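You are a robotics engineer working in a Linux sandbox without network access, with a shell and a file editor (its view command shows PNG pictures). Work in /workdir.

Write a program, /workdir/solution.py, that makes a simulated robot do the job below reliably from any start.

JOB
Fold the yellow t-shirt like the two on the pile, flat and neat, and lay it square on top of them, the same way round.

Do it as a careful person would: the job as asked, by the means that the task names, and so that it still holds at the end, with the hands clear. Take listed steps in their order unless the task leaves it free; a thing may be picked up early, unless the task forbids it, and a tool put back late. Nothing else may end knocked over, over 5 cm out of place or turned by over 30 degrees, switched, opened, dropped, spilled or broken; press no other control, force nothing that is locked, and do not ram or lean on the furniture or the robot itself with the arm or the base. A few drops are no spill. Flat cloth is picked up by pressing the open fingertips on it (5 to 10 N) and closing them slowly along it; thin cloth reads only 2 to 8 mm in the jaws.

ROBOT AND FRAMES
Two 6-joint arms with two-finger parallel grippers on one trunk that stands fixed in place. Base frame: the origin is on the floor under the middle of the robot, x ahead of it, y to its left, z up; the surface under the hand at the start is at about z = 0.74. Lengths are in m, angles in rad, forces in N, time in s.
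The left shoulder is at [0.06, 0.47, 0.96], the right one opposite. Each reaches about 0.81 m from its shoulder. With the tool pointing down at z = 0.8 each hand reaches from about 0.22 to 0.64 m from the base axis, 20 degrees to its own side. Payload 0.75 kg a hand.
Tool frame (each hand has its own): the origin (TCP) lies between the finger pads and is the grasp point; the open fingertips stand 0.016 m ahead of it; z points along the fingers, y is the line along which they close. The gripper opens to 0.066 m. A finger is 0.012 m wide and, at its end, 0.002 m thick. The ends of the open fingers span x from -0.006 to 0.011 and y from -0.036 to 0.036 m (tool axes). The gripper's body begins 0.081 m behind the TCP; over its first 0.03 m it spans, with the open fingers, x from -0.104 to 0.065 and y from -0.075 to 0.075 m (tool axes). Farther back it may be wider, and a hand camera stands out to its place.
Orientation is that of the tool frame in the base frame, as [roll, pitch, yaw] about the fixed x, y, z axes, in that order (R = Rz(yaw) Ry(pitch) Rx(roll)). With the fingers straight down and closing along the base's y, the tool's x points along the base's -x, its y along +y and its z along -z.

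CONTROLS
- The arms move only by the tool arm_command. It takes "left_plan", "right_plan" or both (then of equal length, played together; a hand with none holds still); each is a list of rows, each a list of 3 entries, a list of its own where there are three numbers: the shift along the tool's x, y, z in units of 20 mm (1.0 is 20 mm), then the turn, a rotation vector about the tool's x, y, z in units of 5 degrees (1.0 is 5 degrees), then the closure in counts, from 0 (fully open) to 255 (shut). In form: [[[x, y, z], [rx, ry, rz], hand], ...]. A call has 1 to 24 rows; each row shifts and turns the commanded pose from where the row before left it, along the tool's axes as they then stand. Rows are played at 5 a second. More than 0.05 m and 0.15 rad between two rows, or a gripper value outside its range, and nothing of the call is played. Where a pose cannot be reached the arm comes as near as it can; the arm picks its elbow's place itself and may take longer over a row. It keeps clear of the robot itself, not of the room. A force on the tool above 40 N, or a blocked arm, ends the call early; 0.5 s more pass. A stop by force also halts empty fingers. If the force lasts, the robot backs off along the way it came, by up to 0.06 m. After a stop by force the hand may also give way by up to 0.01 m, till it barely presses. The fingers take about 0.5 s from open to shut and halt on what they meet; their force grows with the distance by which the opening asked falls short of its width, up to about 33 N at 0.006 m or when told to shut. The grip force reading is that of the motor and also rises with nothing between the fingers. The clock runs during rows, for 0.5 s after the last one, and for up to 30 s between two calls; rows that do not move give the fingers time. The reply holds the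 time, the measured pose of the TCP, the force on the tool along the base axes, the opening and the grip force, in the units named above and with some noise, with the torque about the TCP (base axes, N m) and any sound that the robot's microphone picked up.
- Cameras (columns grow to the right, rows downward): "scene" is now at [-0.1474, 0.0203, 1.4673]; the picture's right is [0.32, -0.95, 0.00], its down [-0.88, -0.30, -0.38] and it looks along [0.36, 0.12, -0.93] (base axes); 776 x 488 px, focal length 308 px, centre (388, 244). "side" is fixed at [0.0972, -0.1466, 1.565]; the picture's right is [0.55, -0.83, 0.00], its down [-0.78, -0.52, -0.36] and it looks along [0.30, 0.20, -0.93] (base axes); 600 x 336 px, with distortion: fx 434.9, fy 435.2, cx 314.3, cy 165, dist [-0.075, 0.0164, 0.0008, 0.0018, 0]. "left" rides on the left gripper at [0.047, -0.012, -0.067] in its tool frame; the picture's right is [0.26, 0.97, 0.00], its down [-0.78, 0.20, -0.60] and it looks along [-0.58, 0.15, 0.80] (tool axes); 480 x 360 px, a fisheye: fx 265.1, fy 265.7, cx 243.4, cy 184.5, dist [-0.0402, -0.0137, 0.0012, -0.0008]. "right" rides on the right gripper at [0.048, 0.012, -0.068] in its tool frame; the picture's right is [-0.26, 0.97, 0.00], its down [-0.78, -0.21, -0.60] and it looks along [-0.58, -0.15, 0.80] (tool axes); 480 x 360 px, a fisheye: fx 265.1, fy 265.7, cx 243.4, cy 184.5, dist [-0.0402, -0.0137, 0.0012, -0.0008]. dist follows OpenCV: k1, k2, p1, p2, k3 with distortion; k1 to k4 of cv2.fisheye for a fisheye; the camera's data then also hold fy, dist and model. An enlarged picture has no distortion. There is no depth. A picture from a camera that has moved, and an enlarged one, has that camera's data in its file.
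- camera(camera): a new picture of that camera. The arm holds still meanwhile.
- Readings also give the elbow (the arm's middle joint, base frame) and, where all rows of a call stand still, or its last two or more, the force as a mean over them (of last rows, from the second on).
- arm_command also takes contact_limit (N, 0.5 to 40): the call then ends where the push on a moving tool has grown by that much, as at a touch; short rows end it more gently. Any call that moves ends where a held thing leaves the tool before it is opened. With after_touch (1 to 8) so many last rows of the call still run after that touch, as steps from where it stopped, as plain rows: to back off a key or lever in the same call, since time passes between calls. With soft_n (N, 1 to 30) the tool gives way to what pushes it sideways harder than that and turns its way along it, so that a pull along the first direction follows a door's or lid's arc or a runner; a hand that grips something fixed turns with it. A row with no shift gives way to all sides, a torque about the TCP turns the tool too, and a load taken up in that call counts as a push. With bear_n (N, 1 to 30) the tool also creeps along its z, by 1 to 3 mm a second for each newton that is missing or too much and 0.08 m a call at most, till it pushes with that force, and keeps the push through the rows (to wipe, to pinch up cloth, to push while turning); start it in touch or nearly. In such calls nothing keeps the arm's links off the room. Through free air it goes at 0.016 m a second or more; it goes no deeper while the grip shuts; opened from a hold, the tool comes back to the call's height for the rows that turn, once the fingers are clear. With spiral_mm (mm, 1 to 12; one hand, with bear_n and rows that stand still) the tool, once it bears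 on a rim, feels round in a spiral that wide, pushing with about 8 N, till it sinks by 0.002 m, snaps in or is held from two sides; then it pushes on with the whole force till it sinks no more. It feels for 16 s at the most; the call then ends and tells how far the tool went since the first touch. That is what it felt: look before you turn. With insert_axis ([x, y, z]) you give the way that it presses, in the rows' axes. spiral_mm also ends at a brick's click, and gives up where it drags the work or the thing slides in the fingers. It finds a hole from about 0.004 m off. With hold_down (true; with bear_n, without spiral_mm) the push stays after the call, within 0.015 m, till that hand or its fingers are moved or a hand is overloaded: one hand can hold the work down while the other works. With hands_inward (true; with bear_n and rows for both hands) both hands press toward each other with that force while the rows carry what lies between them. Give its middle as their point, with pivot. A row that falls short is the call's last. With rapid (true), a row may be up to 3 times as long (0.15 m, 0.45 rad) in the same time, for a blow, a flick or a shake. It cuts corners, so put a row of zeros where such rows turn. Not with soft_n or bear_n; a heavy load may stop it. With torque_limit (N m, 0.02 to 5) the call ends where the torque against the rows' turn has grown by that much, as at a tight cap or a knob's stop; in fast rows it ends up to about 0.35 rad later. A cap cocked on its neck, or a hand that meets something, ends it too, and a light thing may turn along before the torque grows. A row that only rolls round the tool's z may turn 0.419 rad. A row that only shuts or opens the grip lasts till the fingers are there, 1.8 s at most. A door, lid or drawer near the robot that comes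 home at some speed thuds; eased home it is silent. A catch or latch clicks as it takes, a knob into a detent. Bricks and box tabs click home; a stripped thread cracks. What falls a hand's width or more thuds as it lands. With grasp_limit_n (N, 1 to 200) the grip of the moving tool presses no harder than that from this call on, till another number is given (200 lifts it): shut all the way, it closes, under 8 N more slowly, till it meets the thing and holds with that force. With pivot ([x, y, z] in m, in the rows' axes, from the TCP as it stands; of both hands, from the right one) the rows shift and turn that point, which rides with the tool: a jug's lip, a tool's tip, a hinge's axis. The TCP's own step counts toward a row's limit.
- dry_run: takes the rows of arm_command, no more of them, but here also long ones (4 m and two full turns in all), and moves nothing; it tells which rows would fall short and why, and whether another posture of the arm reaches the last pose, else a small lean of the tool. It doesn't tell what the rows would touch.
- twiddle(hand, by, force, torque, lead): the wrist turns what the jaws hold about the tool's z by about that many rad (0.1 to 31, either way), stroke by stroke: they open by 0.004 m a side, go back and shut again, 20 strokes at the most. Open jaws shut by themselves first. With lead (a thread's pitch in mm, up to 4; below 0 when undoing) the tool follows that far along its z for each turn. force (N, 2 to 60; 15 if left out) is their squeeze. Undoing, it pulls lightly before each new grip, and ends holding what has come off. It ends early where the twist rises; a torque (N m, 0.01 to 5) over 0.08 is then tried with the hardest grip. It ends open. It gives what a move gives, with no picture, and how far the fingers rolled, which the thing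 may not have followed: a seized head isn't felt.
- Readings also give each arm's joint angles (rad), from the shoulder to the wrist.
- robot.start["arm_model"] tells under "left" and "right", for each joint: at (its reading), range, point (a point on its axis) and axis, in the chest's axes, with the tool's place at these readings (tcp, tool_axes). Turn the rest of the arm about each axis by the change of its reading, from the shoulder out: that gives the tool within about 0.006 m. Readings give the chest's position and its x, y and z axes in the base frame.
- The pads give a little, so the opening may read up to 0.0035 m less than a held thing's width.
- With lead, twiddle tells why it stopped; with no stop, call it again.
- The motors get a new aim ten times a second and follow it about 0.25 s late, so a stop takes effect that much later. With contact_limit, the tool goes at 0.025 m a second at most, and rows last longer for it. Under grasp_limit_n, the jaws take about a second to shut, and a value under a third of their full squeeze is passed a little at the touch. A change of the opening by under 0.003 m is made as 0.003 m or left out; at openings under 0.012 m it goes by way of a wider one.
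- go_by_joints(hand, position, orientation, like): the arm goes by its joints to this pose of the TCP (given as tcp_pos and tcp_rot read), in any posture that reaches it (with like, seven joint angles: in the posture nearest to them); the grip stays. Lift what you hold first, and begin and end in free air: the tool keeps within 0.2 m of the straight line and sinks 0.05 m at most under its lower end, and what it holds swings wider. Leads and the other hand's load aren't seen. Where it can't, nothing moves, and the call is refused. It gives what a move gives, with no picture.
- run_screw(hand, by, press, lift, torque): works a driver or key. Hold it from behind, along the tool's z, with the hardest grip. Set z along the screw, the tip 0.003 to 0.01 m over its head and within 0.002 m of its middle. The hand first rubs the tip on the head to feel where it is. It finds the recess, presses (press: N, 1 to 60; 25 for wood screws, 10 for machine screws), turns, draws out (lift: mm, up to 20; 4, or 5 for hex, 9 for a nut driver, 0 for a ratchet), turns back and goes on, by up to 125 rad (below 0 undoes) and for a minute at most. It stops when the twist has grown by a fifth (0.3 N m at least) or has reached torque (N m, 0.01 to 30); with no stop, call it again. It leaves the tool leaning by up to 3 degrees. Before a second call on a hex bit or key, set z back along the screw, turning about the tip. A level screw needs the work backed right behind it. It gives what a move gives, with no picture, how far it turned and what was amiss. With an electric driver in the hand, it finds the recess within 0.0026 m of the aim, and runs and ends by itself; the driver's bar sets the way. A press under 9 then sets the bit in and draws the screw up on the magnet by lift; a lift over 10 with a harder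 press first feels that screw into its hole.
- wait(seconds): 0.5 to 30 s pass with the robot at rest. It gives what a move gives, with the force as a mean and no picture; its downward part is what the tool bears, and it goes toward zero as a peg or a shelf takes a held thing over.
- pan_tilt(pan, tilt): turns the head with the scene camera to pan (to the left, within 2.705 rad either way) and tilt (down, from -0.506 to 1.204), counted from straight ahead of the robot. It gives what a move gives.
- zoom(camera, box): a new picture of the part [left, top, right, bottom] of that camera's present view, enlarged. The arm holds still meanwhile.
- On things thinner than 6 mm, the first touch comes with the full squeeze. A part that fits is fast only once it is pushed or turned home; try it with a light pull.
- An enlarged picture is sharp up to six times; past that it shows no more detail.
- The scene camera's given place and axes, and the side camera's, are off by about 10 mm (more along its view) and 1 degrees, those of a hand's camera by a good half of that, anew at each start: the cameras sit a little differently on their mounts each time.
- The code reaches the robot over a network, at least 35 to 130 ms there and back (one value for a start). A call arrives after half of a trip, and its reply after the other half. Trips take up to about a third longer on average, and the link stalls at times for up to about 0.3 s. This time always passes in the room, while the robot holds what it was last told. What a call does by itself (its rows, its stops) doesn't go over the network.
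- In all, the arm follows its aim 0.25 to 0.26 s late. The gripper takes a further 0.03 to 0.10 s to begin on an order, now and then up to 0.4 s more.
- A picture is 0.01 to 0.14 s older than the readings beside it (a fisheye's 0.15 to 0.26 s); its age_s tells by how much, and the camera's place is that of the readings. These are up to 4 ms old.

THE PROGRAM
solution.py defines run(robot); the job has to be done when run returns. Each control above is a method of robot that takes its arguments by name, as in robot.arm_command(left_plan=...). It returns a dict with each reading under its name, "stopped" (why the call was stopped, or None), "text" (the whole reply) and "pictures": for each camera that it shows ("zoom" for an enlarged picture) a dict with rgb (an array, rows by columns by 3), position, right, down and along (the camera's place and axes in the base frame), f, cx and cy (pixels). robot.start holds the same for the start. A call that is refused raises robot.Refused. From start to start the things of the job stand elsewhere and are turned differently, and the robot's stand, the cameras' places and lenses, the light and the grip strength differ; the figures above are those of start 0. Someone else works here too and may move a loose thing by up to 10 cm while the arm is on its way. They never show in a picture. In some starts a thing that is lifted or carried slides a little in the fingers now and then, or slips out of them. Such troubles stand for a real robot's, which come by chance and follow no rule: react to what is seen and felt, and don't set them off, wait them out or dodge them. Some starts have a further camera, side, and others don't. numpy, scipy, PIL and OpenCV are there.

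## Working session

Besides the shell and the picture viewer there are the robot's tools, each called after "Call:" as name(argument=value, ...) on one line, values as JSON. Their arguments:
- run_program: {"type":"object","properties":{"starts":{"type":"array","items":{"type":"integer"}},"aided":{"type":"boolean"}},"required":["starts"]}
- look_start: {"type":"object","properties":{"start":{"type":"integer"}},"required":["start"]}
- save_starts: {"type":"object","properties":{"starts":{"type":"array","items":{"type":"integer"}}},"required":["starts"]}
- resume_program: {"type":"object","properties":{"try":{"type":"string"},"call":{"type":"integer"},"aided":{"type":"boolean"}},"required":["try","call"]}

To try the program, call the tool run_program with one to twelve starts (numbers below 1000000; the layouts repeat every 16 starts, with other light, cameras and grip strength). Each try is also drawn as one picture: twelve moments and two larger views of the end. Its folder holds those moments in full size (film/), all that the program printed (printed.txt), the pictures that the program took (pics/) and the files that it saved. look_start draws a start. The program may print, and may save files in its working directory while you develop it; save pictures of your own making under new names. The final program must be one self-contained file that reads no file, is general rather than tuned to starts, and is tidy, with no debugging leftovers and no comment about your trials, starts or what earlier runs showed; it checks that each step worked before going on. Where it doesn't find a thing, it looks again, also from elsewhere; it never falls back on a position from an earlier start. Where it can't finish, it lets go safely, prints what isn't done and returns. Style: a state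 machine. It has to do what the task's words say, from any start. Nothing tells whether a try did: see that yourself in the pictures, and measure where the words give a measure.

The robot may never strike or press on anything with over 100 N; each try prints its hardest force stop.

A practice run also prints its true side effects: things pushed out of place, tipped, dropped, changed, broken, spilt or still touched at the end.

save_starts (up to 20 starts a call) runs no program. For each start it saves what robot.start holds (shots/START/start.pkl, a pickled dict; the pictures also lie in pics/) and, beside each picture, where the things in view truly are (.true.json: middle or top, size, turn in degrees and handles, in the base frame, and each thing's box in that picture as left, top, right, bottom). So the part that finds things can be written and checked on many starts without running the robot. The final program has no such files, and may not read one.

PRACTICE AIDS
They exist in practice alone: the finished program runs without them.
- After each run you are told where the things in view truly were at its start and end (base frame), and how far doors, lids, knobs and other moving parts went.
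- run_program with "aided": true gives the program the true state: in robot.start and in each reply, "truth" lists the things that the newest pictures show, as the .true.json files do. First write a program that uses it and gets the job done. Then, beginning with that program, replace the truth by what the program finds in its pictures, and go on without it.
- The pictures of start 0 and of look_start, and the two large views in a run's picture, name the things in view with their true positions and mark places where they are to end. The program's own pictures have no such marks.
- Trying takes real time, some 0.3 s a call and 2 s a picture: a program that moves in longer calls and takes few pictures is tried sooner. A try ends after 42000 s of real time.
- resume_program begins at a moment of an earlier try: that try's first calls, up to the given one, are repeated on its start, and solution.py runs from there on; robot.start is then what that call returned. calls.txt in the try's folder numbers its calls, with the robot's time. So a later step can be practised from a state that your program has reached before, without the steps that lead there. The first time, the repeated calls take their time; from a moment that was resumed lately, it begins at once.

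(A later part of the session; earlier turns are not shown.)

```bash
cd /workdir; cat dev/src/f_machine.py
```

```text
# ---------------------------------------------------------------- the job

PARKED = {"left": Waypoint(at([0.24, 0.5], 0.27), tool_rotation(-0.7, 0.3)),
          "right": Waypoint(at([0.24, -0.5], 0.27), tool_rotation(0.7, 0.3))}
HEAD_POSES = ((0.0, 0.85), (0.0, 1.0), (-0.25, 0.9), (0.25, 0.9))
PRESS = 0.011                                   # how far under the table a pinching hand aims
SLEEVE_SPAN = 0.39
HELD_WIDTHS = np.array([0.124, 0.134])          # from each hand on one crease to the other crease
STRIP_LIMITS = (0.055, 0.092)                   # between which a good strip's edges lie from its middle
TOE_IN = Rotation.from_rotvec([0, -0.4, 0])     # pitching the hands inward keeps the tucked sides from swinging out
SIZE_TOLERANCE, STICKING_TOLERANCE = 0.025, 0.015
MOST_FAILURES, MOST_OPENINGS, MOST_TUCKS, MOST_PUSHES = 8, 8, 3, 3


def letting_go(tip, way, sweep=0.025, opening=0.022):
    """Waypoints that open the fingers a little, stroke the pinched edge flat along way, and rise."""
    return [Waypoint(tip + np.r_[way * sweep * share, rise], None, opening)
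            for share, rise in ((0.15, 0.0), (0.45, 0.0), (0.8, 0.0), (1.0, 0.01), (1.0, 0.04), (1.0, 0.08))]


class Folder:
    """The state machine: each state is a method that returns the next one."""

    def __init__(self, robot):
        self.robot = robot
        self.arms = Arms(robot)
        self.head_poses = itertools.cycle(HEAD_POSES)
        self.overview = self.correction = self.table = None
        self.pile = self.home = None            # the pile, and where it stood before it was slid
        self.shirt = self.frame = self.collar = None
        self.spot = self.span = self.side = self.rots = None    # how the hands lay what they hold
        self.lookout = self.assess              # the state that looks again after a failure
        self.failures = self.openings = self.tucks = self.pushes = 0
        self.stacked, self.undone = False, "the shirt is not folded"

    # ------------------------------------------------------------ looking

    def zoom(self, corners):
        """An enlarged picture that holds these points."""
        view = View(self.overview, self.correction)
        pixels = view.pixel(corners)
        limit = np.array(view.rgb.shape[1::-1]) - 1
        box = np.r_[np.clip(pixels.min(0), 0, limit - 20), np.clip(pixels.max(0), 20, limit)]
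        picture = self.robot.zoom(camera="scene", box=[int(edge) for edge in box])["pictures"]["zoom"]
        return View(picture, self.correction)

    def zoom_on(self, centre, half, height=0.0):
        return self.zoom([at(centre + half * np.array([i, j]), height) for i in (-1, 1) for j in (-1, 1)])

    def zoom_on_table(self):
        return self.zoom([at([x, y], 0.0) for x, y in ((0.35, 0.66), (0.35, -0.66), (0.12, 0.0), (1.0, 0.0))])

    def park(self, hands=HANDS, opening=0.032):
        routes = {}
        for hand in hands:
            tip = self.arms.aim[hand].tip
            routes[hand] = [Waypoint(at(tip, max(tip[2] - TABLE_Z, 0.1))), PARKED[hand]._replace(opening=opening)]
        self.arms.move(routes)

    def pile_in(self, wide):
        rough = find_pile(wide, [0.5, 0.0], 0.65, 0.003)
        return rough and find_pile(self.zoom_on(rough.frame.origin, 0.16, 0.03), rough.frame.origin, 0.17, 0.00125)

    def see_pile(self, wide):
        pile = self.pile_in(wide)
        if not pile:
            raise NotFound("the pile is not in view")
        self.pile = pile

    def look(self, height=0.004):
        """Takes the hands out of the way and finds the shirt anew."""
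        self.park()
        wide = self.zoom_on_table()
        outline = Shirt(Plan(wide, [0.5, 0.0], 0.65, 0.004, height)).outline
        centre, half = (outline.min(0) + outline.max(0)) / 2, np.ptp(outline, axis=0).max() / 2 + 0.05
        self.shirt = Shirt(Plan(self.zoom_on(centre, half - 0.02, height), centre, half, 0.00125, height))
        show(self)  #D
        return wide

    def see_packet(self):
        """The folded shirt as it lies on the pile."""
        self.look(PILE_HEIGHT + PACKET_HEIGHT / 2)
        return Box(true_outline(self.shirt.plan, self.shirt.outline, PACKET_HEIGHT), self.pile.frame.v)

    def sight_fingertips(self, wide, clearance, x, half):
        """Shows both shut hands to the camera against bare table, near x and half to each side."""
        middles = np.array([[x + dx, y] for dx in np.arange(0, 0.11, 0.02) for y in (0.03, 0.07, -0.02, -0.07, -0.12)])
        tips = np.array([[at(middle + [0, side * half], 0.12) for side in SIDES] for middle in middles])
        bare = np.minimum(clearance(wide.place(wide.pixel(tips), 0.0)).min(1), 0.06)
        reach = np.min([best_margin(hand, tips[:, i, :2], 0.0) for i, hand in enumerate(HANDS)], 0)
        tips = tips[(bare + np.minimum(reach - 0.02, 0) * 10).argmax()]
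        self.arms.move({hand: [Waypoint(tip, tool_rotation(-side * 1.25, 0.6), 0.0)]
                        for hand, side, tip in zip(HANDS, SIDES, tips)})
        view = self.zoom_on(tips.mean(0)[:2], half + 0.1, 0.12)
        pixels = {hand: find_fingertip(view, self.arms.measured(hand)) for hand in HANDS}
        return [(hand, self.arms.measured(hand).tip, view.picture, pixel)
                for hand, pixel in pixels.items() if pixel is not None]

    # ------------------------------------------------------------ handling

    def for_both(self, grips):
        """Two grips, each given to the hand that is better placed for it."""
        choices = [dict(zip(HANDS, order)) for order in (grips, grips[::-1])]
        choices = [c for c in choices if (c["left"].meet - c["right"].meet)[1] > -0.03]
        rated = [(choose_postures(choice, self.pile), choice) for choice in choices]
        rated = [(cost_of(postures.values()), choice) for postures, choice in rated if postures]
        if not rated:
            raise StepFailed("the shirt lies out of reach")
        return min(rated, key=lambda item: item[0])[1]

    def pinch(self, grips):
        """Pinches up the cloth, after a last look that it still lies there."""
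        chosen = choose_postures(grips, self.pile)
        if not chosen:
            raise StepFailed("the shirt lies out of reach")
        log("   pinch", *[f"{h} meet {grips[h].meet} place {p.place} cost {p.cost:.2f} fingers {p.rot.apply(UP)} y {p.rot.apply([0, 1, 0])}" for h, p in chosen.items()])  #D
        self.arms.move({hand: [Waypoint(at(place, 0.09), rot, grips[hand].width), Waypoint(at(place, 0.045), rot)]
                        for hand, (_, place, rot) in chosen.items()})
        centre, half = self.shirt.plan.centre, self.shirt.plan.count * self.shirt.plan.cell
        if self.shirt.has_moved(Plan(self.zoom_on(centre, half), centre, half, 0.002, 0.004)):
            raise StepFailed("the shirt was moved")
        drift = {hand: 0.7 * self.arms.lag(hand)[:2] for hand in grips}
        for retry in range(3):
            shifts = {hand: retry * grip.step - drift[hand] for hand, grip in grips.items()
                      if not self.arms.holds(hand, grip.least)}
            if shifts and retry:
                log("   RETRY", list(shifts))  #D
                self.arms.move({hand: [Waypoint(None, None, grips[hand].width)] for hand in shifts})
            if shifts:
                self.gather({hand: grips[hand]._replace(meet=grips[hand].meet + shift) for hand, shift in shifts.items()},
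                            {hand: chosen[hand].place + shift for hand, shift in shifts.items()}, PRESS + 0.002 * retry)
        self.check_hold()

    def gather(self, grips, places, press):
        """Sets the open fingertips down on places and shuts them, more lightly where the force gets too high."""
        self.arms.move({hand: [Waypoint(at(places[hand], grip.width / 2 * np.sin(grip.roll) + rise))
                               for rise in (0.016, 0.005, -0.002)] for hand, grip in grips.items()})
        for share in (1.0, 0.7, 0.3):
            try:
                return self.arms.move({hand: self.shutting(hand, grip.meet, grip.roll, share * press)
                                       for hand, grip in grips.items()})
            except StepFailed:
                continue
        raise StepFailed("the fingers could not be shut")

    def shutting(self, hand, meet, roll, press):
        """Waypoints that press the fingertips down, shut them along the table toward meet, and rise."""
        start, _, opening = self.arms.aim[hand]
        low = self.arms.height(hand) - press
        sinking = opening / 2 * np.sin(roll) - 0.003
        return ([Waypoint(at(start, low))] * 3
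                + [Waypoint(at(start[:2] + (meet - start[:2]) * share, low - sinking * share), None, opening * (1 - share))
                   for share in (0.2, 0.4, 0.6, 0.8, 1.0)]
                + [Waypoint(at(meet, 0.03))])

    def check_hold(self):
        for hand in HANDS:
            if not self.arms.holds(hand):
                raise StepFailed(f"the {hand} hand holds no cloth")

    def lift(self, height):
        self.arms.move({hand: [Waypoint(at(self.arms.aim[hand].tip, height))] for hand in HANDS})

    def let_go(self, ways, **how):
        self.arms.move({hand: letting_go(self.arms.aim[hand].tip, way, **how) for hand, way in ways.items()})

    def carry(self, path, hands=HANDS):
        """The hands, their span apart across the spot's axis, go through (v, height) along it."""
        spot, routes = self.spot, {}
        for (hand, side), own in zip(sides_for(spot.v).items(), SIDES):
            rot = tool_rotation(angle_of(-side * spot.u) + own * 0.17, 0.35)
            routes[hand] = [Waypoint(at(spot.world([side * self.span / 2, v]), height), rot) for v, height in path]
        self.arms.move({hand: routes[hand] for hand in hands})

    def along_crease(self, path, speed=0.24):
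        """The hands at the crease's ends go through (u, height), each given for both or for each of them."""
        routes = {}
        for i, (hand, end) in enumerate(zip(self.rots, (-1, 1))):
            v = CREASE_MIDDLE + end * self.span / 2
            own = [[np.broadcast_to(value, 2)[i] for value in point] for point in path]
            routes[hand] = [Waypoint(at(self.spot.world([self.side * u, v]), height), self.rots[hand]) for u, height in own]
        self.arms.move(routes, speed)
        self.check_hold()

    def hold_fold(self, frame, path, speed=0.24, slope=0.0):
        """The hands at the fold go through (v, height) in a frame; slope is how much too high the left one runs."""
        turn = Rotation.from_rotvec(UP * wrap(angle_of(frame.v) - angle_of(self.frame.v)))
        routes = {}
        for (hand, side), own in zip(sides_for(frame.v).items(), SIDES):
            tips = [at(frame.world([side * self.span / 2, v]), height - own * slope / 2) for v, height in path]
            routes[hand] = [Waypoint(tip, swung(hand, tip, turn * self.rots[hand])) for tip in tips]
        self.arms.move(routes, speed)

    def push_pile(self, goal):
        """Slides the pile sideways to a goal frame with the open fingertips of the nearer hand, low on its side."""
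        frame = self.pile.frame
        side = np.sign(frame.local(goal.origin)[0])
        hand = min(HANDS, key=lambda hand: np.linalg.norm(frame.origin - SHOULDER[hand][:2]))

        def beside(frame, gap, height):
            return at(frame.world([-side * (self.pile.size[0] / 2 + 0.004 + gap), 0.0]), height)

        ahead = azimuth(hand, beside(frame, 0.0, 0.0))
        halfway = tool_rotation(ahead + wrap(angle_of(side * frame.u) - ahead) / 2, 0.5)
        first, last = (tool_rotation(angle_of(side * each.u), 0.5) for each in (frame, goal))
        self.pushes += 1
        self.arms.move({hand: [Waypoint(beside(frame, 0.05, 0.2), halfway, 0.06), Waypoint(beside(frame, 0.05, 0.11), first),
                               Waypoint(beside(frame, 0.05, 0.02))]})
        self.arms.move({hand: [Waypoint(beside(frame, 0.04, 0.007))] + [Waypoint(beside(goal, 0.0, 0.007), last)] * 2}, 0.08)
        self.arms.move({hand: [Waypoint(beside(goal, 0.04, 0.025)), Waypoint(beside(goal, 0.05, 0.11)),
                               Waypoint(beside(goal, 0.05, 0.2), halfway)]})
        self.pile.frame = goal

    # ------------------------------------------------------------ states: opening the shirt

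    def survey(self):
        """Finds the table, then sets the camera right by where it sees the fingertips."""
        pan, tilt = next(self.head_poses)
        self.robot.pan_tilt(pan=pan, tilt=tilt)
        self.park(opening=0.0)
        self.overview = self.robot.camera(camera="scene")["pictures"]["scene"]
        self.correction = np.zeros(6)
        wide = self.zoom_on_table()
        plan = Plan(wide, [0.5, 0.0], 0.65, 0.004, 0.0)
        table = find_table(plan)
        if table is None:
            raise NotFound("the table is not in view")
        room = plan.cell * ndimage.distance_transform_edt(plan.fill(table) & (yellow_mask(plan) + blue_mask(plan) == 0))
        sightings = []
        for x, half in ((0.52, 0.11), (0.36, 0.13), (0.45, 0.09), (0.3, 0.1)):
            sightings += self.sight_fingertips(wide, lambda xy: plan.read(room, xy), x, half)
            solution = solve_camera(sightings)
            if solution:
                self.correction, offsets = solution
                self.arms.shift_readings(offsets)
                corners = wide.pixel([at(corner, 0.0) for corner in table])
                self.table = View(wide.picture, self.correction).place(corners, 0.0)
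                return self.lookout
        raise NotFound("the fingertips were not seen clearly")

    def assess(self):
        """Sees whether the shirt lies open and face up, with its hem and collar free."""
        self.see_pile(self.look())
        hem = self.shirt.match(HEM_PATTERN)
        log(f"   hem {hem.score:.2f} area {self.shirt.area:.3f} print", self.shirt.shows_print, "frame", hem.frame.origin, hem.frame.v)  #D
        self.frame = hem.frame if hem.score > 0.7 and self.shirt.area > 0.048 else None
        if self.frame:
            collar = self.shirt.collar(hem.frame)
            log(f"   collar {collar.score:.4f} at", hem.frame.local(collar.frame.origin), collar.frame.v)  #D
            self.collar, self.side = collar.frame, np.sign(hem.frame.local(self.pile.frame.origin)[0])
            if collar.score > 0.005 and self.shirt.shows_print and self.shirt.area > 0.06:
                return self.hang_by_crease
        return self.choose_opening

    def choose_opening(self):
        """Chooses where to take a shirt that does not lie open."""
        self.openings += 1
        if self.openings > MOST_OPENINGS:
            self.undone = "the shirt could not be spread flat, so it is not folded"
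            return self.finish
        if self.frame and not self.shirt.shows_print:
            return self.hang_by_hem
        self.frame, score = self.shirt.match(UPPER_PATTERN)
        log(f"   upper {score:.2f}")  #D
        return self.hang_by_sleeves if score > 0.53 and self.shirt.area > 0.05 else self.open_heap

    def open_heap(self):
        """Takes the shirt by its two far ends; of the nearer one, which is seen better, it takes less."""
        ends = zip(self.shirt.far_ends(), (0.01, 0.015))
        self.pinch(self.for_both([end_grip(end, out, depth) for (end, out), depth in ends]))
        return self.spread

    def hang_by_sleeves(self):
        """Takes the shirt by the ends of its sleeves."""
        ends = [self.shirt.sleeve_end(self.frame, side) for side in SIDES]
        self.pinch(self.for_both([edge_grip(end, self.shirt.way_out(end), 0.022) for end in ends]))
        return self.spread

    def spread(self):
        """Draws the hands apart in the air till the shirt has fallen open or is taut."""
        self.spot = opening_spot(self.table, self.pile, SLEEVE_SPAN)
        log("   spot", self.spot.origin, self.spot.v)  #D
        self.span = np.clip(self.arms.span(), 0.24, SLEEVE_SPAN)
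        self.lift(0.13)
        self.carry([(-0.25, 0.3), (-0.25, 0.34)])
        while self.span < SLEEVE_SPAN and self.arms.span() > self.span - 0.02:
            self.span = min(self.span + 0.03, SLEEVE_SPAN)
            self.carry([(-0.25, 0.34)])
        keep(self.zoom_on(self.spot.world([0, -0.25]), 0.25, 0.25).rgb, "hang"); log("   span", self.arms.span(), self.span)  #D
        self.check_hold()
        if self.arms.span() < self.span - 0.02:
            self.span = self.arms.span() - 0.04
        return self.lay_open if self.span > SLEEVE_SPAN - 0.07 else self.recover

    def lay_open(self):
        """Lays the hanging shirt on its back, its collar away from the robot."""
        self.carry(LAY_OPEN)
        self.let_go({"left": self.spot.u, "right": -self.spot.u})
        return self.assess

    def hang_by_hem(self):
        """Hangs the shirt from the corners of its hem, so that its top unfolds, and lays it down again."""
        frame = self.frame
        self.pinch(self.for_both([edge_grip(frame.world([side * HEM_GRIP, LENGTH]), frame.v, 0.022) for side in SIDES]))
        self.spot, self.span = hem_spot(self.table, self.pile), self.arms.span() + 0.004
        log("   spot", self.spot.origin, self.spot.v, self.span)  #D
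        self.lift(0.1)
        self.carry([(0.2, 0.3), (0.12, 0.42)])
        keep(self.zoom_on(self.spot.world([0, 0.15]), 0.25, 0.25).rgb, "hang")  #D
        self.check_hold()
        self.carry([(-0.02, 0.41), (-0.02, 0.38), (0.035, 0.33), (LENGTH - 0.05, 0.04), (LENGTH - 0.02, 0.015)])
        self.let_go({hand: self.spot.v for hand in HANDS})
        return self.assess

    # ------------------------------------------------------------ states: folding the sides under

    def crease_grips(self, side, collar_hand, hem_hand):
        grips = {}
        for hand, frame, end, station in ((collar_hand, self.collar, -1, 0.06), (hem_hand, self.frame, 1, LENGTH - 0.04)):
            u = side * np.clip(self.shirt.side_edge(frame, side, station, station)[0] - 0.014, 0.055, CREASE)
            place = frame.world([u, self.shirt.end_edge(frame, end, u) - end * 0.023])
            grips[hand] = crease_grip(place, -side * frame.u, -end * frame.v)
        return grips

    def hang_by_crease(self):
        """Takes the shirt at both ends of the line along which one side is to be folded under."""
        options = []
        for side, hands in itertools.product(SIDES, (HANDS, HANDS[::-1])):
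            grips = self.crease_grips(side, *hands)
            postures = choose_postures(grips, self.pile)
            if postures and (grips["left"].meet - grips["right"].meet)[1] > -0.1:
                spot, cost = strip_spot(self.table, self.pile, side, *hands)
                log("   option", side, hands[0], f"{cost_of(postures.values()):.2f} {cost:.2f}", spot.origin, spot.v)  #D
                if spot.v @ self.frame.v > 0:
                    options.append((cost_of(postures.values()) + 10 * cost + 3 * (side != self.side), side, grips, spot))
        if not options:
            return self.choose_opening
        _, self.side, grips, self.spot = min(options, key=lambda option: option[0])
        self.pinch(grips)
        turn = Rotation.from_rotvec(UP * wrap(angle_of(self.spot.v) - angle_of(self.frame.v)))
        self.rots = {hand: turn * self.arms.aim[hand].rot for hand in grips}
        return self.stretch_crease

    def stretch_crease(self):
        """Lets the shirt hang from the crease and draws that taut."""
        self.lookout, self.span = self.assess, CREASE_SPAN
        self.lift(0.08)
        self.along_crease([(0.04, 0.2), TUCK[0]])
        while self.arms.span() > self.span - 0.014 and self.span < LENGTH - 0.02:
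            self.span += 0.014
            self.along_crease(TUCK[:1])
        log("   span", self.arms.span(), "asked", self.span)  #D
        return self.tuck_sides

    def excess_widths(self):
        """By how much the strip is too wide at each of the hands that hold its crease."""
        centre = self.spot.world([0.0, LENGTH / 2])
        plan = Plan(self.zoom_on(centre, 0.22), centre, 0.26, 0.002, 0.006)
        tips = self.spot.local([self.arms.measured(hand).tip for hand in self.rots])
        fold = far_fold(plan, self.spot, -self.side, tips[:, 1])
        keep(plan.rgb, "held"); log("   held", tips[:, 0], fold, fold is None or self.side * (tips[:, 0] - fold))  #D
        return np.zeros(2) if fold is None else self.side * (tips[:, 0] - fold) - HELD_WIDTHS

    def tuck_sides(self):
        """Lays the far side down, the body over it and the held side under the body, till the width is right."""
        less = np.array([-0.007, 0.0])
        for tries_left in (2, 1, 0):
            self.along_crease([(u, height - less) for u, height in TUCK[1:TUCK_TURN]]
                              + [(u - less, height) for u, height in TUCK[TUCK_TURN:]], 0.18)
            excess = self.excess_widths()
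            if np.abs(excess).max() < 0.013 or not tries_left:
                break
            less = np.clip(less + 0.7 * excess, -0.03, 0.025)
            self.along_crease([(0.0, 0.17), TUCK[0], TUCK[0]])
        self.lookout, self.tucks = self.check_strip, self.tucks + 1
        self.let_go({hand: unit(end * self.spot.v + 1.5 * self.side * self.spot.u) for hand, end in zip(self.rots, (-1, 1))})
        return self.check_strip

    def check_strip(self):
        """Measures the strip; a crooked one is tucked anew from its other side."""
        self.see_pile(self.look(0.008))
        box = Box(self.shirt.outline, self.spot.v)
        self.frame = Frame(box.frame.world([0.0, box.frame.local(box.outline)[:, 1].min()]), box.frame.v)
        collar = self.shirt.collar(self.frame)
        edges = np.array([self.shirt.side_edge(self.frame, side, 0.06, LENGTH - 0.04) for side in SIDES])
        log("   strip", box.size, self.frame.origin, self.frame.v, "ends", *[f"{self.shirt.end_edge(self.frame, e, 0.0):.3f}" for e in (-1, 1)])  #D
        for edge in edges: log("   edge", (1000 * edge[::3]).round())  #D
        log("   strip collar", collar.score, self.frame.local(collar.frame.origin), "print", self.frame.local(self.shirt.print_centre))  #D
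        if box.size[1] < LENGTH - 0.05 or box.size[0] > 2 * HALF_WIDTH - 0.05 or not self.shirt.shows_print:
            self.lookout = self.assess
            return self.assess
        bumps = max(np.abs(from_line(edge)).max() for edge in edges)
        off_middle = abs(self.frame.local(collar.frame.origin)[0])
        log(f"   bumps {bumps:.3f} off middle {off_middle:.3f}")  #D
        is_good = STRIP_LIMITS[0] < edges.min() and edges.max() < STRIP_LIMITS[1] and bumps < 0.009 and off_middle < 0.02
        if not is_good and self.tucks < MOST_TUCKS:
            self.collar, self.side = self.frame, -self.side
            return self.hang_by_crease
        return self.fetch_pile if fetching_shift(self.table, self.pile).any() else self.take_strip

    # ------------------------------------------------------------ states: stacking

    def fetch_pile(self):
        """Slides the pile to where both hands reach over it."""
        if self.pushes >= MOST_PUSHES:
            self.undone = "the pile could not be brought within reach, so the shirt is not on it"
            return self.finish
        self.home = self.home or self.pile.frame
        self.push_pile(Frame(self.pile.frame.origin + fetching_shift(self.table, self.pile), self.pile.frame.v))
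        return self.check_strip

    def take_strip(self):
        """Takes the strip by both sides at half its length."""
        frame, grips = self.frame, {}
        for hand, side in sides_for(frame.v).items():
            edge = self.shirt.side_edge(frame, side, HALF_LENGTH - 0.01, HALF_LENGTH + 0.01).mean()
            grips[hand] = fold_grip(frame.world([side * (edge - 0.023), HALF_LENGTH]), frame.v, -side * frame.u)
        self.pinch(grips)
        self.span = np.linalg.norm(grips["left"].meet - grips["right"].meet) + 0.012
        self.rots = {hand: self.arms.aim[hand].rot * TOE_IN for hand in HANDS}
        return self.lay_on_pile

    def lay_on_pile(self):
        """Lifts the strip, so that it hangs folded in half, and lays it on the pile, collar first."""
        self.lookout = self.assess
        self.hold_fold(self.frame, [(HALF_LENGTH, 0.15), (HALF_LENGTH, 0.27)])
        keep(self.zoom_on(self.frame.world([0, .2]), 0.14, 0.17).rgb, "packet")  #D
        seen = self.pile_in(self.zoom_on_table())
        if seen and np.abs(seen.size - self.pile.size).max() < 0.01 and seen.frame.v @ self.pile.frame.v > 0.8:
            log("   pile again", seen.frame.origin - self.pile.frame.origin)  #D
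            if np.linalg.norm(seen.frame.origin - self.pile.frame.origin) > 0.015:
                self.pile = seen
        pile, path = self.pile.frame, [(v, PILE_HEIGHT + height) for v, height in STACK]
        self.hold_fold(pile, path[:STACK_TOUCH])
        keep(self.zoom_on(pile.origin, 0.16, 0.15).rgb, "over"); dump("over", (self.zoom_on(pile.origin, 0.18, 0.1).picture, {h: tuple(self.arms.measured(h)) for h in HANDS}))  #D
        self.check_hold()
        try:
            self.hold_fold(pile, path[STACK_TOUCH:], 0.15, self.arms.height("left") - self.arms.height("right"))
        except StepFailed:
            if min(map(self.arms.height, HANDS)) > PILE_HEIGHT + 0.07:
                raise
        keep(self.zoom_on(pile.origin, 0.15, 0.06).rgb, "laid")  #D
        self.lookout = self.check_pile
        self.let_go({hand: side * pile.u for hand, side in sides_for(pile.v).items()}, sweep=0.045, opening=0.03)
        return self.check_pile

    def check_pile(self):
        """Measures the folded shirt against the pile."""
        packet, pile = self.see_packet(), self.pile
        low, high = extent_of(packet.outline, pile.frame) - extent_of(pile.outline, pile.frame)
        sticking_out = -depth_in(packet.corners(), packet.outline).min()
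        log("   result size", high - low, "low", low, "high", high, "turn", np.degrees(wrap(angle_of(packet.frame.v) - angle_of(pile.frame.v))).round(), f"out {sticking_out:.3f}")  #D
        log_packet(self)  #D
        self.stacked, self.undone = True, None
        if np.abs([low, high, high - low]).max() > SIZE_TOLERANCE:
            self.undone = "the folded shirt does not lie square on the pile"
        if sticking_out > STICKING_TOLERANCE or not self.shirt.shows_print:
            self.undone = "the shirt on the pile is not folded neatly"
        return self.finish

    def finish(self):
        """Takes the hands away, once the pile stands where it stood."""
        self.lookout = self.finish
        if self.home:
            self.pushes = 0
            return self.return_pile
        self.park()
        return None

    def return_pile(self):
        """Slides the pile back, and again while it is seen beside its place."""
        home, self.home = self.home, None
        self.push_pile(home)
        if self.stacked:
            self.pile.frame = self.see_packet().frame
        else:
            self.see_pile(self.look())
        across, along = np.abs(self.pile.frame.local(home.origin))
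        log("   home", self.pile.frame.local(home.origin), np.degrees(wrap(angle_of(home.v) - angle_of(self.pile.frame.v))))  #D
        if across > max(0.025, along) and self.pushes < MOST_PUSHES:
            self.home = home
            return self.return_pile
        if np.hypot(across, along) > 0.05:
            self.undone = self.undone or "the pile is not back in its place"
        return self.finish

    # ------------------------------------------------------------ states: when a step has failed

    def recover(self):
        """Lays down slack what hangs from the hands, drawn out over the table, and lets go."""
        hanging = [hand for hand in HANDS if self.arms.holds(hand) and self.arms.height(hand) > 0.1]
        if hanging and self.pile:
            self.spot = opening_spot(self.table, self.pile, SLEEVE_SPAN)
            if len(hanging) == 2:
                self.span = self.arms.span() - 0.04
            else:
                self.park([hand for hand in HANDS if hand not in hanging])
                self.span = -0.15
                self.carry([(-0.1, 0.36)], hanging)
                self.span = SLEEVE_SPAN
            self.carry([(-0.27, 0.32), (-0.22, 0.2), (-0.06, 0.025)][-1 if len(hanging) == 1 else 0:], hanging)
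        return self.release

    def release(self):
        """Opens both hands, takes them up and apart, and looks again unless too much has failed."""
        self.arms.move({hand: [Waypoint(None, None, 0.032), Waypoint(self.arms.aim[hand].tip + [0.0, 0.025 * side, 0.03])]
                        for hand, side in zip(HANDS, SIDES)})
        if self.failures >= MOST_FAILURES:
            return self.finish
        return self.lookout if self.table is not None else self.survey

    def run(self):
        state = self.survey
        state = getattr(self, 'first', state)  #D
        while state and self.failures < MOST_FAILURES + 3:
            try:
                checkpoint(self, state)  #D
                state = state()
            except (StepFailed, self.robot.Refused) as failure:
                log("   FAILED", failure)  #D
                print(f"{state.__name__} failed: {failure}")
                self.failures += 1
                if isinstance(failure, NotFound):
                    self.table = None
                state = self.release if state == self.recover else self.recover
        print(f"Not done: {self.undone}." if self.undone else "The shirt lies folded on the pile.")


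def run(robot):
    Folder(robot).run()
```

```bash
cd /workdir; cat dev/src/a_base.py dev/src/b_camera.py
```

```text
"""Spread a crumpled t-shirt, fold it like the shirts on the pile and lay it on top of them.

The shirt is hung from two far ends till it falls open, and laid face up. Both hands then take it
along one of its two long creases and lay it down in a zigzag, which tucks both sides and sleeves
under. This strip is lifted by its middle, so that it hangs folded in half, and laid on the pile.
A pile that not both hands can reach is slid nearer first, and back at the end. Each step starts
from a new picture, and each result is measured before the next step begins.
"""
import itertools
from collections import namedtuple

import cv2
import numpy as np
from scipy import ndimage
from scipy.optimize import least_squares
from scipy.spatial import cKDTree
from scipy.spatial.transform import Rotation
from scipy.stats import siegelslopes

HANDS = ("left", "right")
UP = np.array([0.0, 0.0, 1.0])
TABLE_Z = 0.74
PILE_HEIGHT, PACKET_HEIGHT = 0.04, 0.032     # of the two shirts on the pile, and of a freshly folded one

# The robot.
SHOULDER = {"left": np.array([0.06, 0.47, 0.96]), "right": np.array([0.06, -0.47, 0.96])}
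UPPER_ARM, FOREARM = 0.3058, 0.300
LOWEST_UPPER_ARM = np.radians(9.7)
FINGERTIP = np.array([0.002, 0.0, 0.016])       # from the TCP, tool axes
WRIST = np.array([-0.002, 0.0, -0.2157])        # from the fingertip, tool axes
FULL_OPENING = 0.066
ANY_CLOTH, FOUR_LAYERS = 0.0006, 0.004          # the least openings at which the shut fingers hold so much
DECK_X, DECK_Z = 0.175, 0.84                    # front edge and top of the robot's own deck
STEEPEST_PITCH = 0.8
# Outer points of a hand, from the fingertip in tool axes.
HAND_HULL = np.array([[x, y * side, z] for side in (-1, 1) for x, y, z in (
    (0.018, 0.030, -0.040), (-0.018, 0.030, -0.040), (0.030, 0.045, -0.070), (-0.030, 0.045, -0.070),
    (0.035, 0.075, -0.097), (-0.035, 0.075, -0.097), (0.063, 0.020, -0.076), (0.040, 0.075, -0.130),
    (-0.080, 0.025, -0.100), (-0.125, 0.025, -0.105), (-0.125, 0.025, -0.150), (-0.045, 0.040, -0.216),
    (0.045, 0.040, -0.216))])


class StepFailed(Exception):
    """A step did not work; the state machine lets go and looks again."""


class NotFound(StepFailed):
    """Something is not in view; the state machine looks again from another pose of the head."""


# ---------------------------------------------------------------- geometry

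def unit(v):
    v = np.asarray(v, float)
    return v / np.linalg.norm(v)


def heading(angle):
    return np.array([np.cos(angle), np.sin(angle)])


def angle_of(v):
    return np.arctan2(v[1], v[0])


def left_of(v):
    return np.array([-v[1], v[0]])


def wrap(angle, period=2 * np.pi):
    return (angle + period / 2) % period - period / 2


def at(xy, height):
    """The point that lies so high over a place on the table."""
    return np.array([xy[0], xy[1], TABLE_Z + height])


def depth_in(polygon, points):
    """How far points lie inside a convex polygon (below zero: outside)."""
    edges = np.roll(polygon, -1, axis=0) - polygon
    normals = np.stack([-edges[:, 1], edges[:, 0]], 1) / np.linalg.norm(edges, axis=1)[:, None]
    if (polygon.mean(0) - polygon[0]) @ normals[0] < 0:
        normals = -normals
    return (np.asarray(points)[..., :2] @ normals.T - (polygon * normals).sum(1)).min(-1)


class Frame:
    """Axes on the table: v runs from a garment's collar toward its hem, u across it."""

    def __init__(self, origin, along):
        self.origin = np.asarray(origin, float)
        self.v = unit(along)
        self.u = left_of(self.v)

    def world(self, uv):
        return self.origin + np.asarray(uv, float) @ np.array([self.u, self.v])

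    def local(self, xy):
        return (np.asarray(xy)[..., :2] - self.origin) @ np.array([self.u, self.v]).T


# ---------------------------------------------------------------- reach

def tool_rotation(yaw, pitch=0.0):
    """Fingers down, closing across the heading yaw, and pitched to point along that heading."""
    return Rotation.from_euler("ZY", [yaw, np.pi - pitch])


def azimuth(hand, point):
    return angle_of(np.asarray(point)[:2] - SHOULDER[hand][:2])


def wrist_range(height):
    """How far from the shoulder's axis the wrist gets at a height over the shoulder."""
    straight = np.sqrt(np.maximum((UPPER_ARM + FOREARM - 0.005) ** 2 - height ** 2, 0))
    drop = np.maximum(UPPER_ARM * np.sin(LOWEST_UPPER_ARM) - height, 0)
    bent = UPPER_ARM * np.cos(LOWEST_UPPER_ARM) + np.sqrt(np.maximum(FOREARM ** 2 - drop ** 2, 0))
    return np.minimum(straight, bent)


def reach_margin(hand, tip, rot):
    wrist = tip + rot.apply(WRIST) - SHOULDER[hand]
    return wrist_range(wrist[..., 2]) - np.hypot(wrist[..., 0], wrist[..., 1])


def longest_tilt(height):
    """The tool's tilt that reaches farthest with the hand still clear of the table."""
    return np.interp(height, [0.0, 0.02, 0.06, 0.25], [STEEPEST_PITCH, 0.9, 1.1, 1.5])


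def best_margin(hand, xy, height):
    """The reach to spare at places over the table when the tool tilts as far as it may."""
    tilt = longest_tilt(height)
    wrist_height = TABLE_Z + height - WRIST[2] * np.cos(tilt) - SHOULDER[hand][2]
    limit = wrist_range(wrist_height) - WRIST[2] * np.sin(tilt)
    return limit - np.linalg.norm(np.asarray(xy) - SHOULDER[hand][:2], axis=-1)


def within_reach(hand, tip):
    """A point that lies a little beyond a hand's reach, drawn in toward its shoulder."""
    missing = np.clip(0.003 - best_margin(hand, tip[:2], tip[2] - TABLE_Z), 0.0, 0.03)
    return tip - np.r_[missing * heading(azimuth(hand, tip)), 0.0]


def leaned(hand, tip, rot):
    """The orientation nearest to rot in which the hand reaches tip."""
    if reach_margin(hand, tip, rot) >= 0:
        return rot
    tilt = longest_tilt(tip[2] - TABLE_Z)
    goal = np.r_[heading(azimuth(hand, tip)) * np.sin(tilt), -np.cos(tilt)]
    fingers = rot.apply(UP)
    turn = unit(np.cross(fingers, goal) + 1e-9) * np.arccos(np.clip(fingers @ goal, -1, 1))
    options = Rotation.from_rotvec(np.linspace(0, 1, 41)[:, None] * turn) * rot
    reached = np.flatnonzero(reach_margin(hand, tip, options) >= 0)
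    if not len(reached):
        raise StepFailed(f"the {hand} hand cannot reach {np.round(tip, 3)}")
    return options[int(reached[0])]


def swung(hand, tip, rot):
    """The least turn of rot about the vertical with which the hand reaches tip, or comes nearest to it."""
    turn = wrap(azimuth(hand, tip) - angle_of(rot.apply(UP)))
    options = Rotation.from_rotvec(np.linspace(0, turn, 41)[:, None] * UP) * rot
    return options[int(np.minimum(reach_margin(hand, tip, options), 0.002).argmax())]


def hand_points(tip, rot):
    return tip + rot.apply(HAND_HULL)


def depth_in_deck(points):
    return np.minimum(DECK_X + 0.018 - points[..., 0], DECK_Z + 0.015 - points[..., 2]).max(-1)


def feasible(hand, tip, rot):
    """The orientation nearest to rot in which the hand reaches tip and leans clear of the robot's deck."""
    for lean in np.arange(0, 0.7, 0.03):
        option = leaned(hand, tip, Rotation.from_rotvec([0, lean, 0]) * rot)
        if depth_in_deck(hand_points(tip, option)) < 0:
            return option
    raise StepFailed(f"the {hand} hand would touch the robot's deck")


def hands_gap(first, second):
    """The free distance between two hands, each given as (tip, rot), along the line between them."""
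    a, b = hand_points(*first), hand_points(*second)
    line = unit((b.mean(0) - a.mean(0)) * [1, 1, 0])
    return (b @ line).min() - (a @ line).max()


def forearm_points(hand, tip, rot):
    """Points on the forearm's axis, from the wrist to the elbow, which stands upward."""
    wrist = tip + rot.apply(WRIST)
    way = wrist - SHOULDER[hand]
    along = (UPPER_ARM ** 2 - FOREARM ** 2 + way @ way) / (2 * np.linalg.norm(way))
    rise = np.sqrt(max(UPPER_ARM ** 2 - along ** 2, 0))
    elbow = SHOULDER[hand] + along * unit(way) + rise * unit(UP - way * way[2] / (way @ way))
    return np.linspace(wrist, elbow, 16)


def forearms_gap(poses):
    """How near a forearm's axis comes to the other hand; poses maps both hands to (tip, rot)."""
    return min(cKDTree(forearm_points(one, *poses[one])).query(hand_points(*poses[other]))[0].min()
               for one, other in (HANDS, HANDS[::-1]))


# ---------------------------------------------------------------- arms

Waypoint = namedtuple("Waypoint", "tip rot opening", defaults=(None, None, None))


class Arms:
    """Moves both hands through fingertip waypoints and keeps track of what they were told."""

    def __init__(self, robot):
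        self.robot = robot
        self.reading = robot.start
        self.offset = {hand: np.zeros(3) for hand in HANDS}
        self.aim = {hand: self.measured(hand) for hand in HANDS}

    def shift_readings(self, offsets):
        """Takes into account that the fingertips truly lie beside where they are read."""
        for hand, offset in offsets.items():
            self.offset[hand] = self.offset[hand] + np.r_[offset, 0.0]
            self.aim[hand] = self.aim[hand]._replace(tip=self.aim[hand].tip + np.r_[offset, 0.0])

    def measured(self, hand):
        rot = Rotation.from_euler("xyz", self.reading[f"{hand}_tcp_rot"])
        tip = np.array(self.reading[f"{hand}_tcp_pos"]) + rot.apply(FINGERTIP) + self.offset[hand]
        return Waypoint(tip, rot, self.reading[f"{hand}_opening"])

    def lag(self, hand):
        return self.measured(hand).tip - self.aim[hand].tip

    def height(self, hand):
        return self.measured(hand).tip[2] - TABLE_Z

    def holds(self, hand, least=ANY_CLOTH):
        return self.aim[hand].opening < 0.001 and self.measured(hand).opening > least

    def span(self):
        return np.linalg.norm(self.measured("left").tip - self.measured("right").tip)

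    def move(self, routes, speed=0.24):
        """Routes maps hands to equally many waypoints; what a waypoint leaves out is kept."""
        last = {hand: self.aim[hand] for hand in routes}
        steps = []
        for targets in zip(*routes.values()):
            goal = {hand: Waypoint(*(old if new is None else new for old, new in zip(last[hand], target)))
                    for hand, target in zip(routes, targets)}
            steps += self._between(last, goal, speed * 0.2)
            last = goal
        last = {hand: self.aim[hand] for hand in routes}
        rows = []
        for step in steps:
            goal = {}
            for hand, (tip, rot, opening) in step.items():
                tip = within_reach(hand, tip - self.offset[hand])
                goal[hand] = Waypoint(tip + self.offset[hand], feasible(hand, tip, rot), opening)
            rows += self._between(last, goal, 0.0485)
            last = goal
        for first in range(0, len(rows), 24):
            self._play(rows[first:first + 24])

    @staticmethod
    def _between(start, goal, longest):
        turns = {hand: (start[hand].rot.inv() * goal[hand].rot).as_rotvec() for hand in goal}
        count = 1
        for hand, turn in turns.items():
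            way = np.linalg.norm(goal[hand].tip - start[hand].tip)
            angle = np.linalg.norm(turn)
            count = max(count, (way + 0.016 * angle) / 0.0495, way / longest - 1e-6, angle / 0.147)
        count = int(np.ceil(count))
        return [{hand: Waypoint(start[hand].tip + (goal[hand].tip - start[hand].tip) * share,
                                start[hand].rot * Rotation.from_rotvec(turn * share), goal[hand].opening)
                 for hand, turn in turns.items()} for share in np.arange(1, count + 1) / count]

    def _play(self, rows):
        plans = {}
        for hand in rows[0]:
            plan, old = [], self.aim[hand]
            for new in (row[hand] for row in rows):
                shift = new.tip - new.rot.apply(FINGERTIP) - old.tip + old.rot.apply(FINGERTIP)
                closure = np.clip(255 * (1 - new.opening / FULL_OPENING), 0, 255)
                plan.append([(old.rot.inv().apply(shift) / 0.02).tolist(),
                             ((old.rot.inv() * new.rot).as_rotvec() / np.radians(5)).tolist(), int(closure)])
                old = new
            plans[f"{hand}_plan"] = plan
        self.reading = self.robot.arm_command(**plans)
        self.aim.update(rows[-1])
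        log_move(self, rows)  #D
        missing = max(np.linalg.norm(self.lag(hand)) for hand in rows[0])
        if self.reading["stopped"] or "short by" in self.reading["text"] or missing > 0.05:
            log("   TEXT", [l for l in self.reading["text"].splitlines() if not l.startswith(("left", "right_", "right j", "chest", "head")) or "reach" in l])  #D
            for hand in rows[0]:
                reached = self.measured(hand)
                self.aim[hand] = reached if reached.opening > 0.009 else reached._replace(opening=self.aim[hand].opening)
            if self.reading["stopped"] or missing > 0.025:
                raise StepFailed(self.reading["stopped"] or "a hand fell short of its way")
# ---------------------------------------------------------------- camera

class View:
    """A picture with its camera, whose place and axes carry the correction found for them."""

    def __init__(self, picture, correction=np.zeros(6)):
        self.picture = picture
        self.rgb = picture["rgb"]
        self.position = np.asarray(picture["position"]) + correction[:3]
        axes = np.array([picture["right"], picture["down"], picture["along"]], float)
        self.axes = Rotation.from_rotvec(correction[3:]).apply(axes)
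        self.focal = picture["f"]
        self.centre = np.array([picture["cx"], picture["cy"]])

    def pixel(self, points):
        seen = (np.asarray(points) - self.position) @ self.axes.T
        return self.centre + self.focal * seen[..., :2] / seen[..., 2:]

    def pixels_per_metre(self, point):
        return self.focal / ((point - self.position) @ self.axes[2])

    def ray(self, pixels):
        return self.axes[2] + (np.asarray(pixels) - self.centre) / self.focal @ self.axes[:2]

    def place(self, pixels, height):
        """Where pixels lie on the level that is so high over the table."""
        ray = self.ray(pixels)
        return self.position[:2] + ray[..., :2] * (TABLE_Z + height - self.position[2]) / ray[..., 2:]

    def sample(self, points):
        """The colours at a grid of points; black where the picture does not reach."""
        pixels = self.pixel(points).astype(np.float32)
        return cv2.remap(self.rgb, pixels[..., 0], pixels[..., 1], cv2.INTER_LINEAR)


class Plan:
    """A picture redrawn as seen from straight above, on one level over the table."""

    def __init__(self, view, centre, half, cell, height=0.005):
        self.view, self.centre, self.cell = view, np.asarray(centre, float), cell
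        self.count = int(half / cell)
        steps = (self.count - np.arange(2 * self.count)) * cell
        self.xy = np.stack(np.meshgrid(centre[0] + steps, centre[1] + steps, indexing="ij"), -1)
        self.rgb = view.sample(np.dstack([self.xy, np.full(self.xy.shape[:2], TABLE_Z + height)]))

    def world(self, pixels):
        return self.centre + (self.count - np.asarray(pixels)[..., ::-1]) * self.cell

    def pixel(self, xy):
        return (self.count - (np.asarray(xy)[..., :2] - self.centre) / self.cell)[..., ::-1]

    def read(self, image, xy):
        column, row = np.moveaxis(self.pixel(xy), -1, 0)
        return ndimage.map_coordinates(image, [row, column], order=1, mode="nearest")

    def fill(self, polygon):
        mask = np.zeros(self.xy.shape[:2], np.uint8)
        return cv2.fillPoly(mask, [np.round(self.pixel(polygon)).astype(np.int32)], 1) > 0


def find_fingertip(view, hand):
    """The pixel of the shut fingers' point, a dark wedge near where the hand is read; or None."""
    cell, reach, radius = 0.0005, 160, 50
    expected = view.pixel(hand.tip)
    ahead = unit(expected - view.pixel(hand.tip - 0.03 * hand.rot.apply(UP)))
    axes = np.array([ahead, left_of(ahead)]) * cell * view.pixels_per_metre(hand.tip)
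    grid = np.stack(np.meshgrid(*[np.arange(-reach, reach + 1)] * 2), -1)
    pixels = (expected + grid @ axes).astype(np.float32)
    patch = cv2.remap(view.rgb, pixels[..., 0], pixels[..., 1], cv2.INTER_LINEAR, borderMode=cv2.BORDER_REPLICATE)
    bright = patch.max(2)
    dark = (bright < 0.55 * np.median(bright[:, reach:])).astype(np.uint8)
    outline = largest_contour(cv2.morphologyEx(dark, cv2.MORPH_OPEN, np.ones((3, 3), np.uint8)))
    if not len(outline):
        return None
    dark = cv2.fillPoly(np.zeros(dark.shape, np.float32), [outline], 1.0)
    x, y = np.meshgrid(*[np.arange(-radius, radius + 1)] * 2)
    distance, bearing = np.hypot(x, y), np.degrees(np.abs(np.arctan2(y, x)))
    inside, around = (distance <= radius) & (bearing > 160), (distance <= radius) & (bearing < 135)
    weights = (inside / inside.sum() - 3 * around / around.sum()) / (0.5 + distance / radius)
    fit = cv2.filter2D(dark, -1, (weights / weights[inside].sum()).astype(np.float32))[radius:-radius, radius:-radius]
    if fit.max() < 0.75:
        return None
    best = max(grid[radius:-radius, radius:-radius][fit >= 0.75], key=lambda place: place[0])
    point = grid[(np.linalg.norm(grid - best, axis=-1) < radius) & (dark > 0)]
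    return expected + (point[point[:, 0] >= point[:, 0].max() - 3].mean(0) - [1, 0]) @ axes


def solve_camera(sightings):
    """The camera's correction and each hand's own offset, from four or more sightings that agree; or None.

    A sighting is (hand, tip, picture, pixel).
    """
    def misfit(x, used):
        errors = []
        for hand, tip, picture, pixel in used:
            view = View(picture, x[:6])
            offset = x[6:8] if hand == "left" else x[8:]
            errors += list((view.pixel(tip + np.r_[offset, 0]) - pixel) / view.pixels_per_metre(tip) / 0.002)
        return np.r_[errors, x[:3] / 0.012, x[3:6] / 0.02, x[6:] / 0.004]

    for count in range(len(sightings), 3, -1):
        fit = min((least_squares(misfit, np.zeros(10), x_scale=0.01, args=(used,))
                   for used in itertools.combinations(sightings, count)), key=lambda fit: fit.cost)
        log("   camera", count, fit.x, f"cost {fit.cost:.1f} worst {np.abs(fit.fun[:-10]).max() * 2:.1f} mm")  #D
        if np.abs(fit.fun[:-10]).max() < 2.5 and fit.cost < 20:
            return fit.x[:6], {"left": fit.x[6:8], "right": fit.x[8:]}
    return None
```

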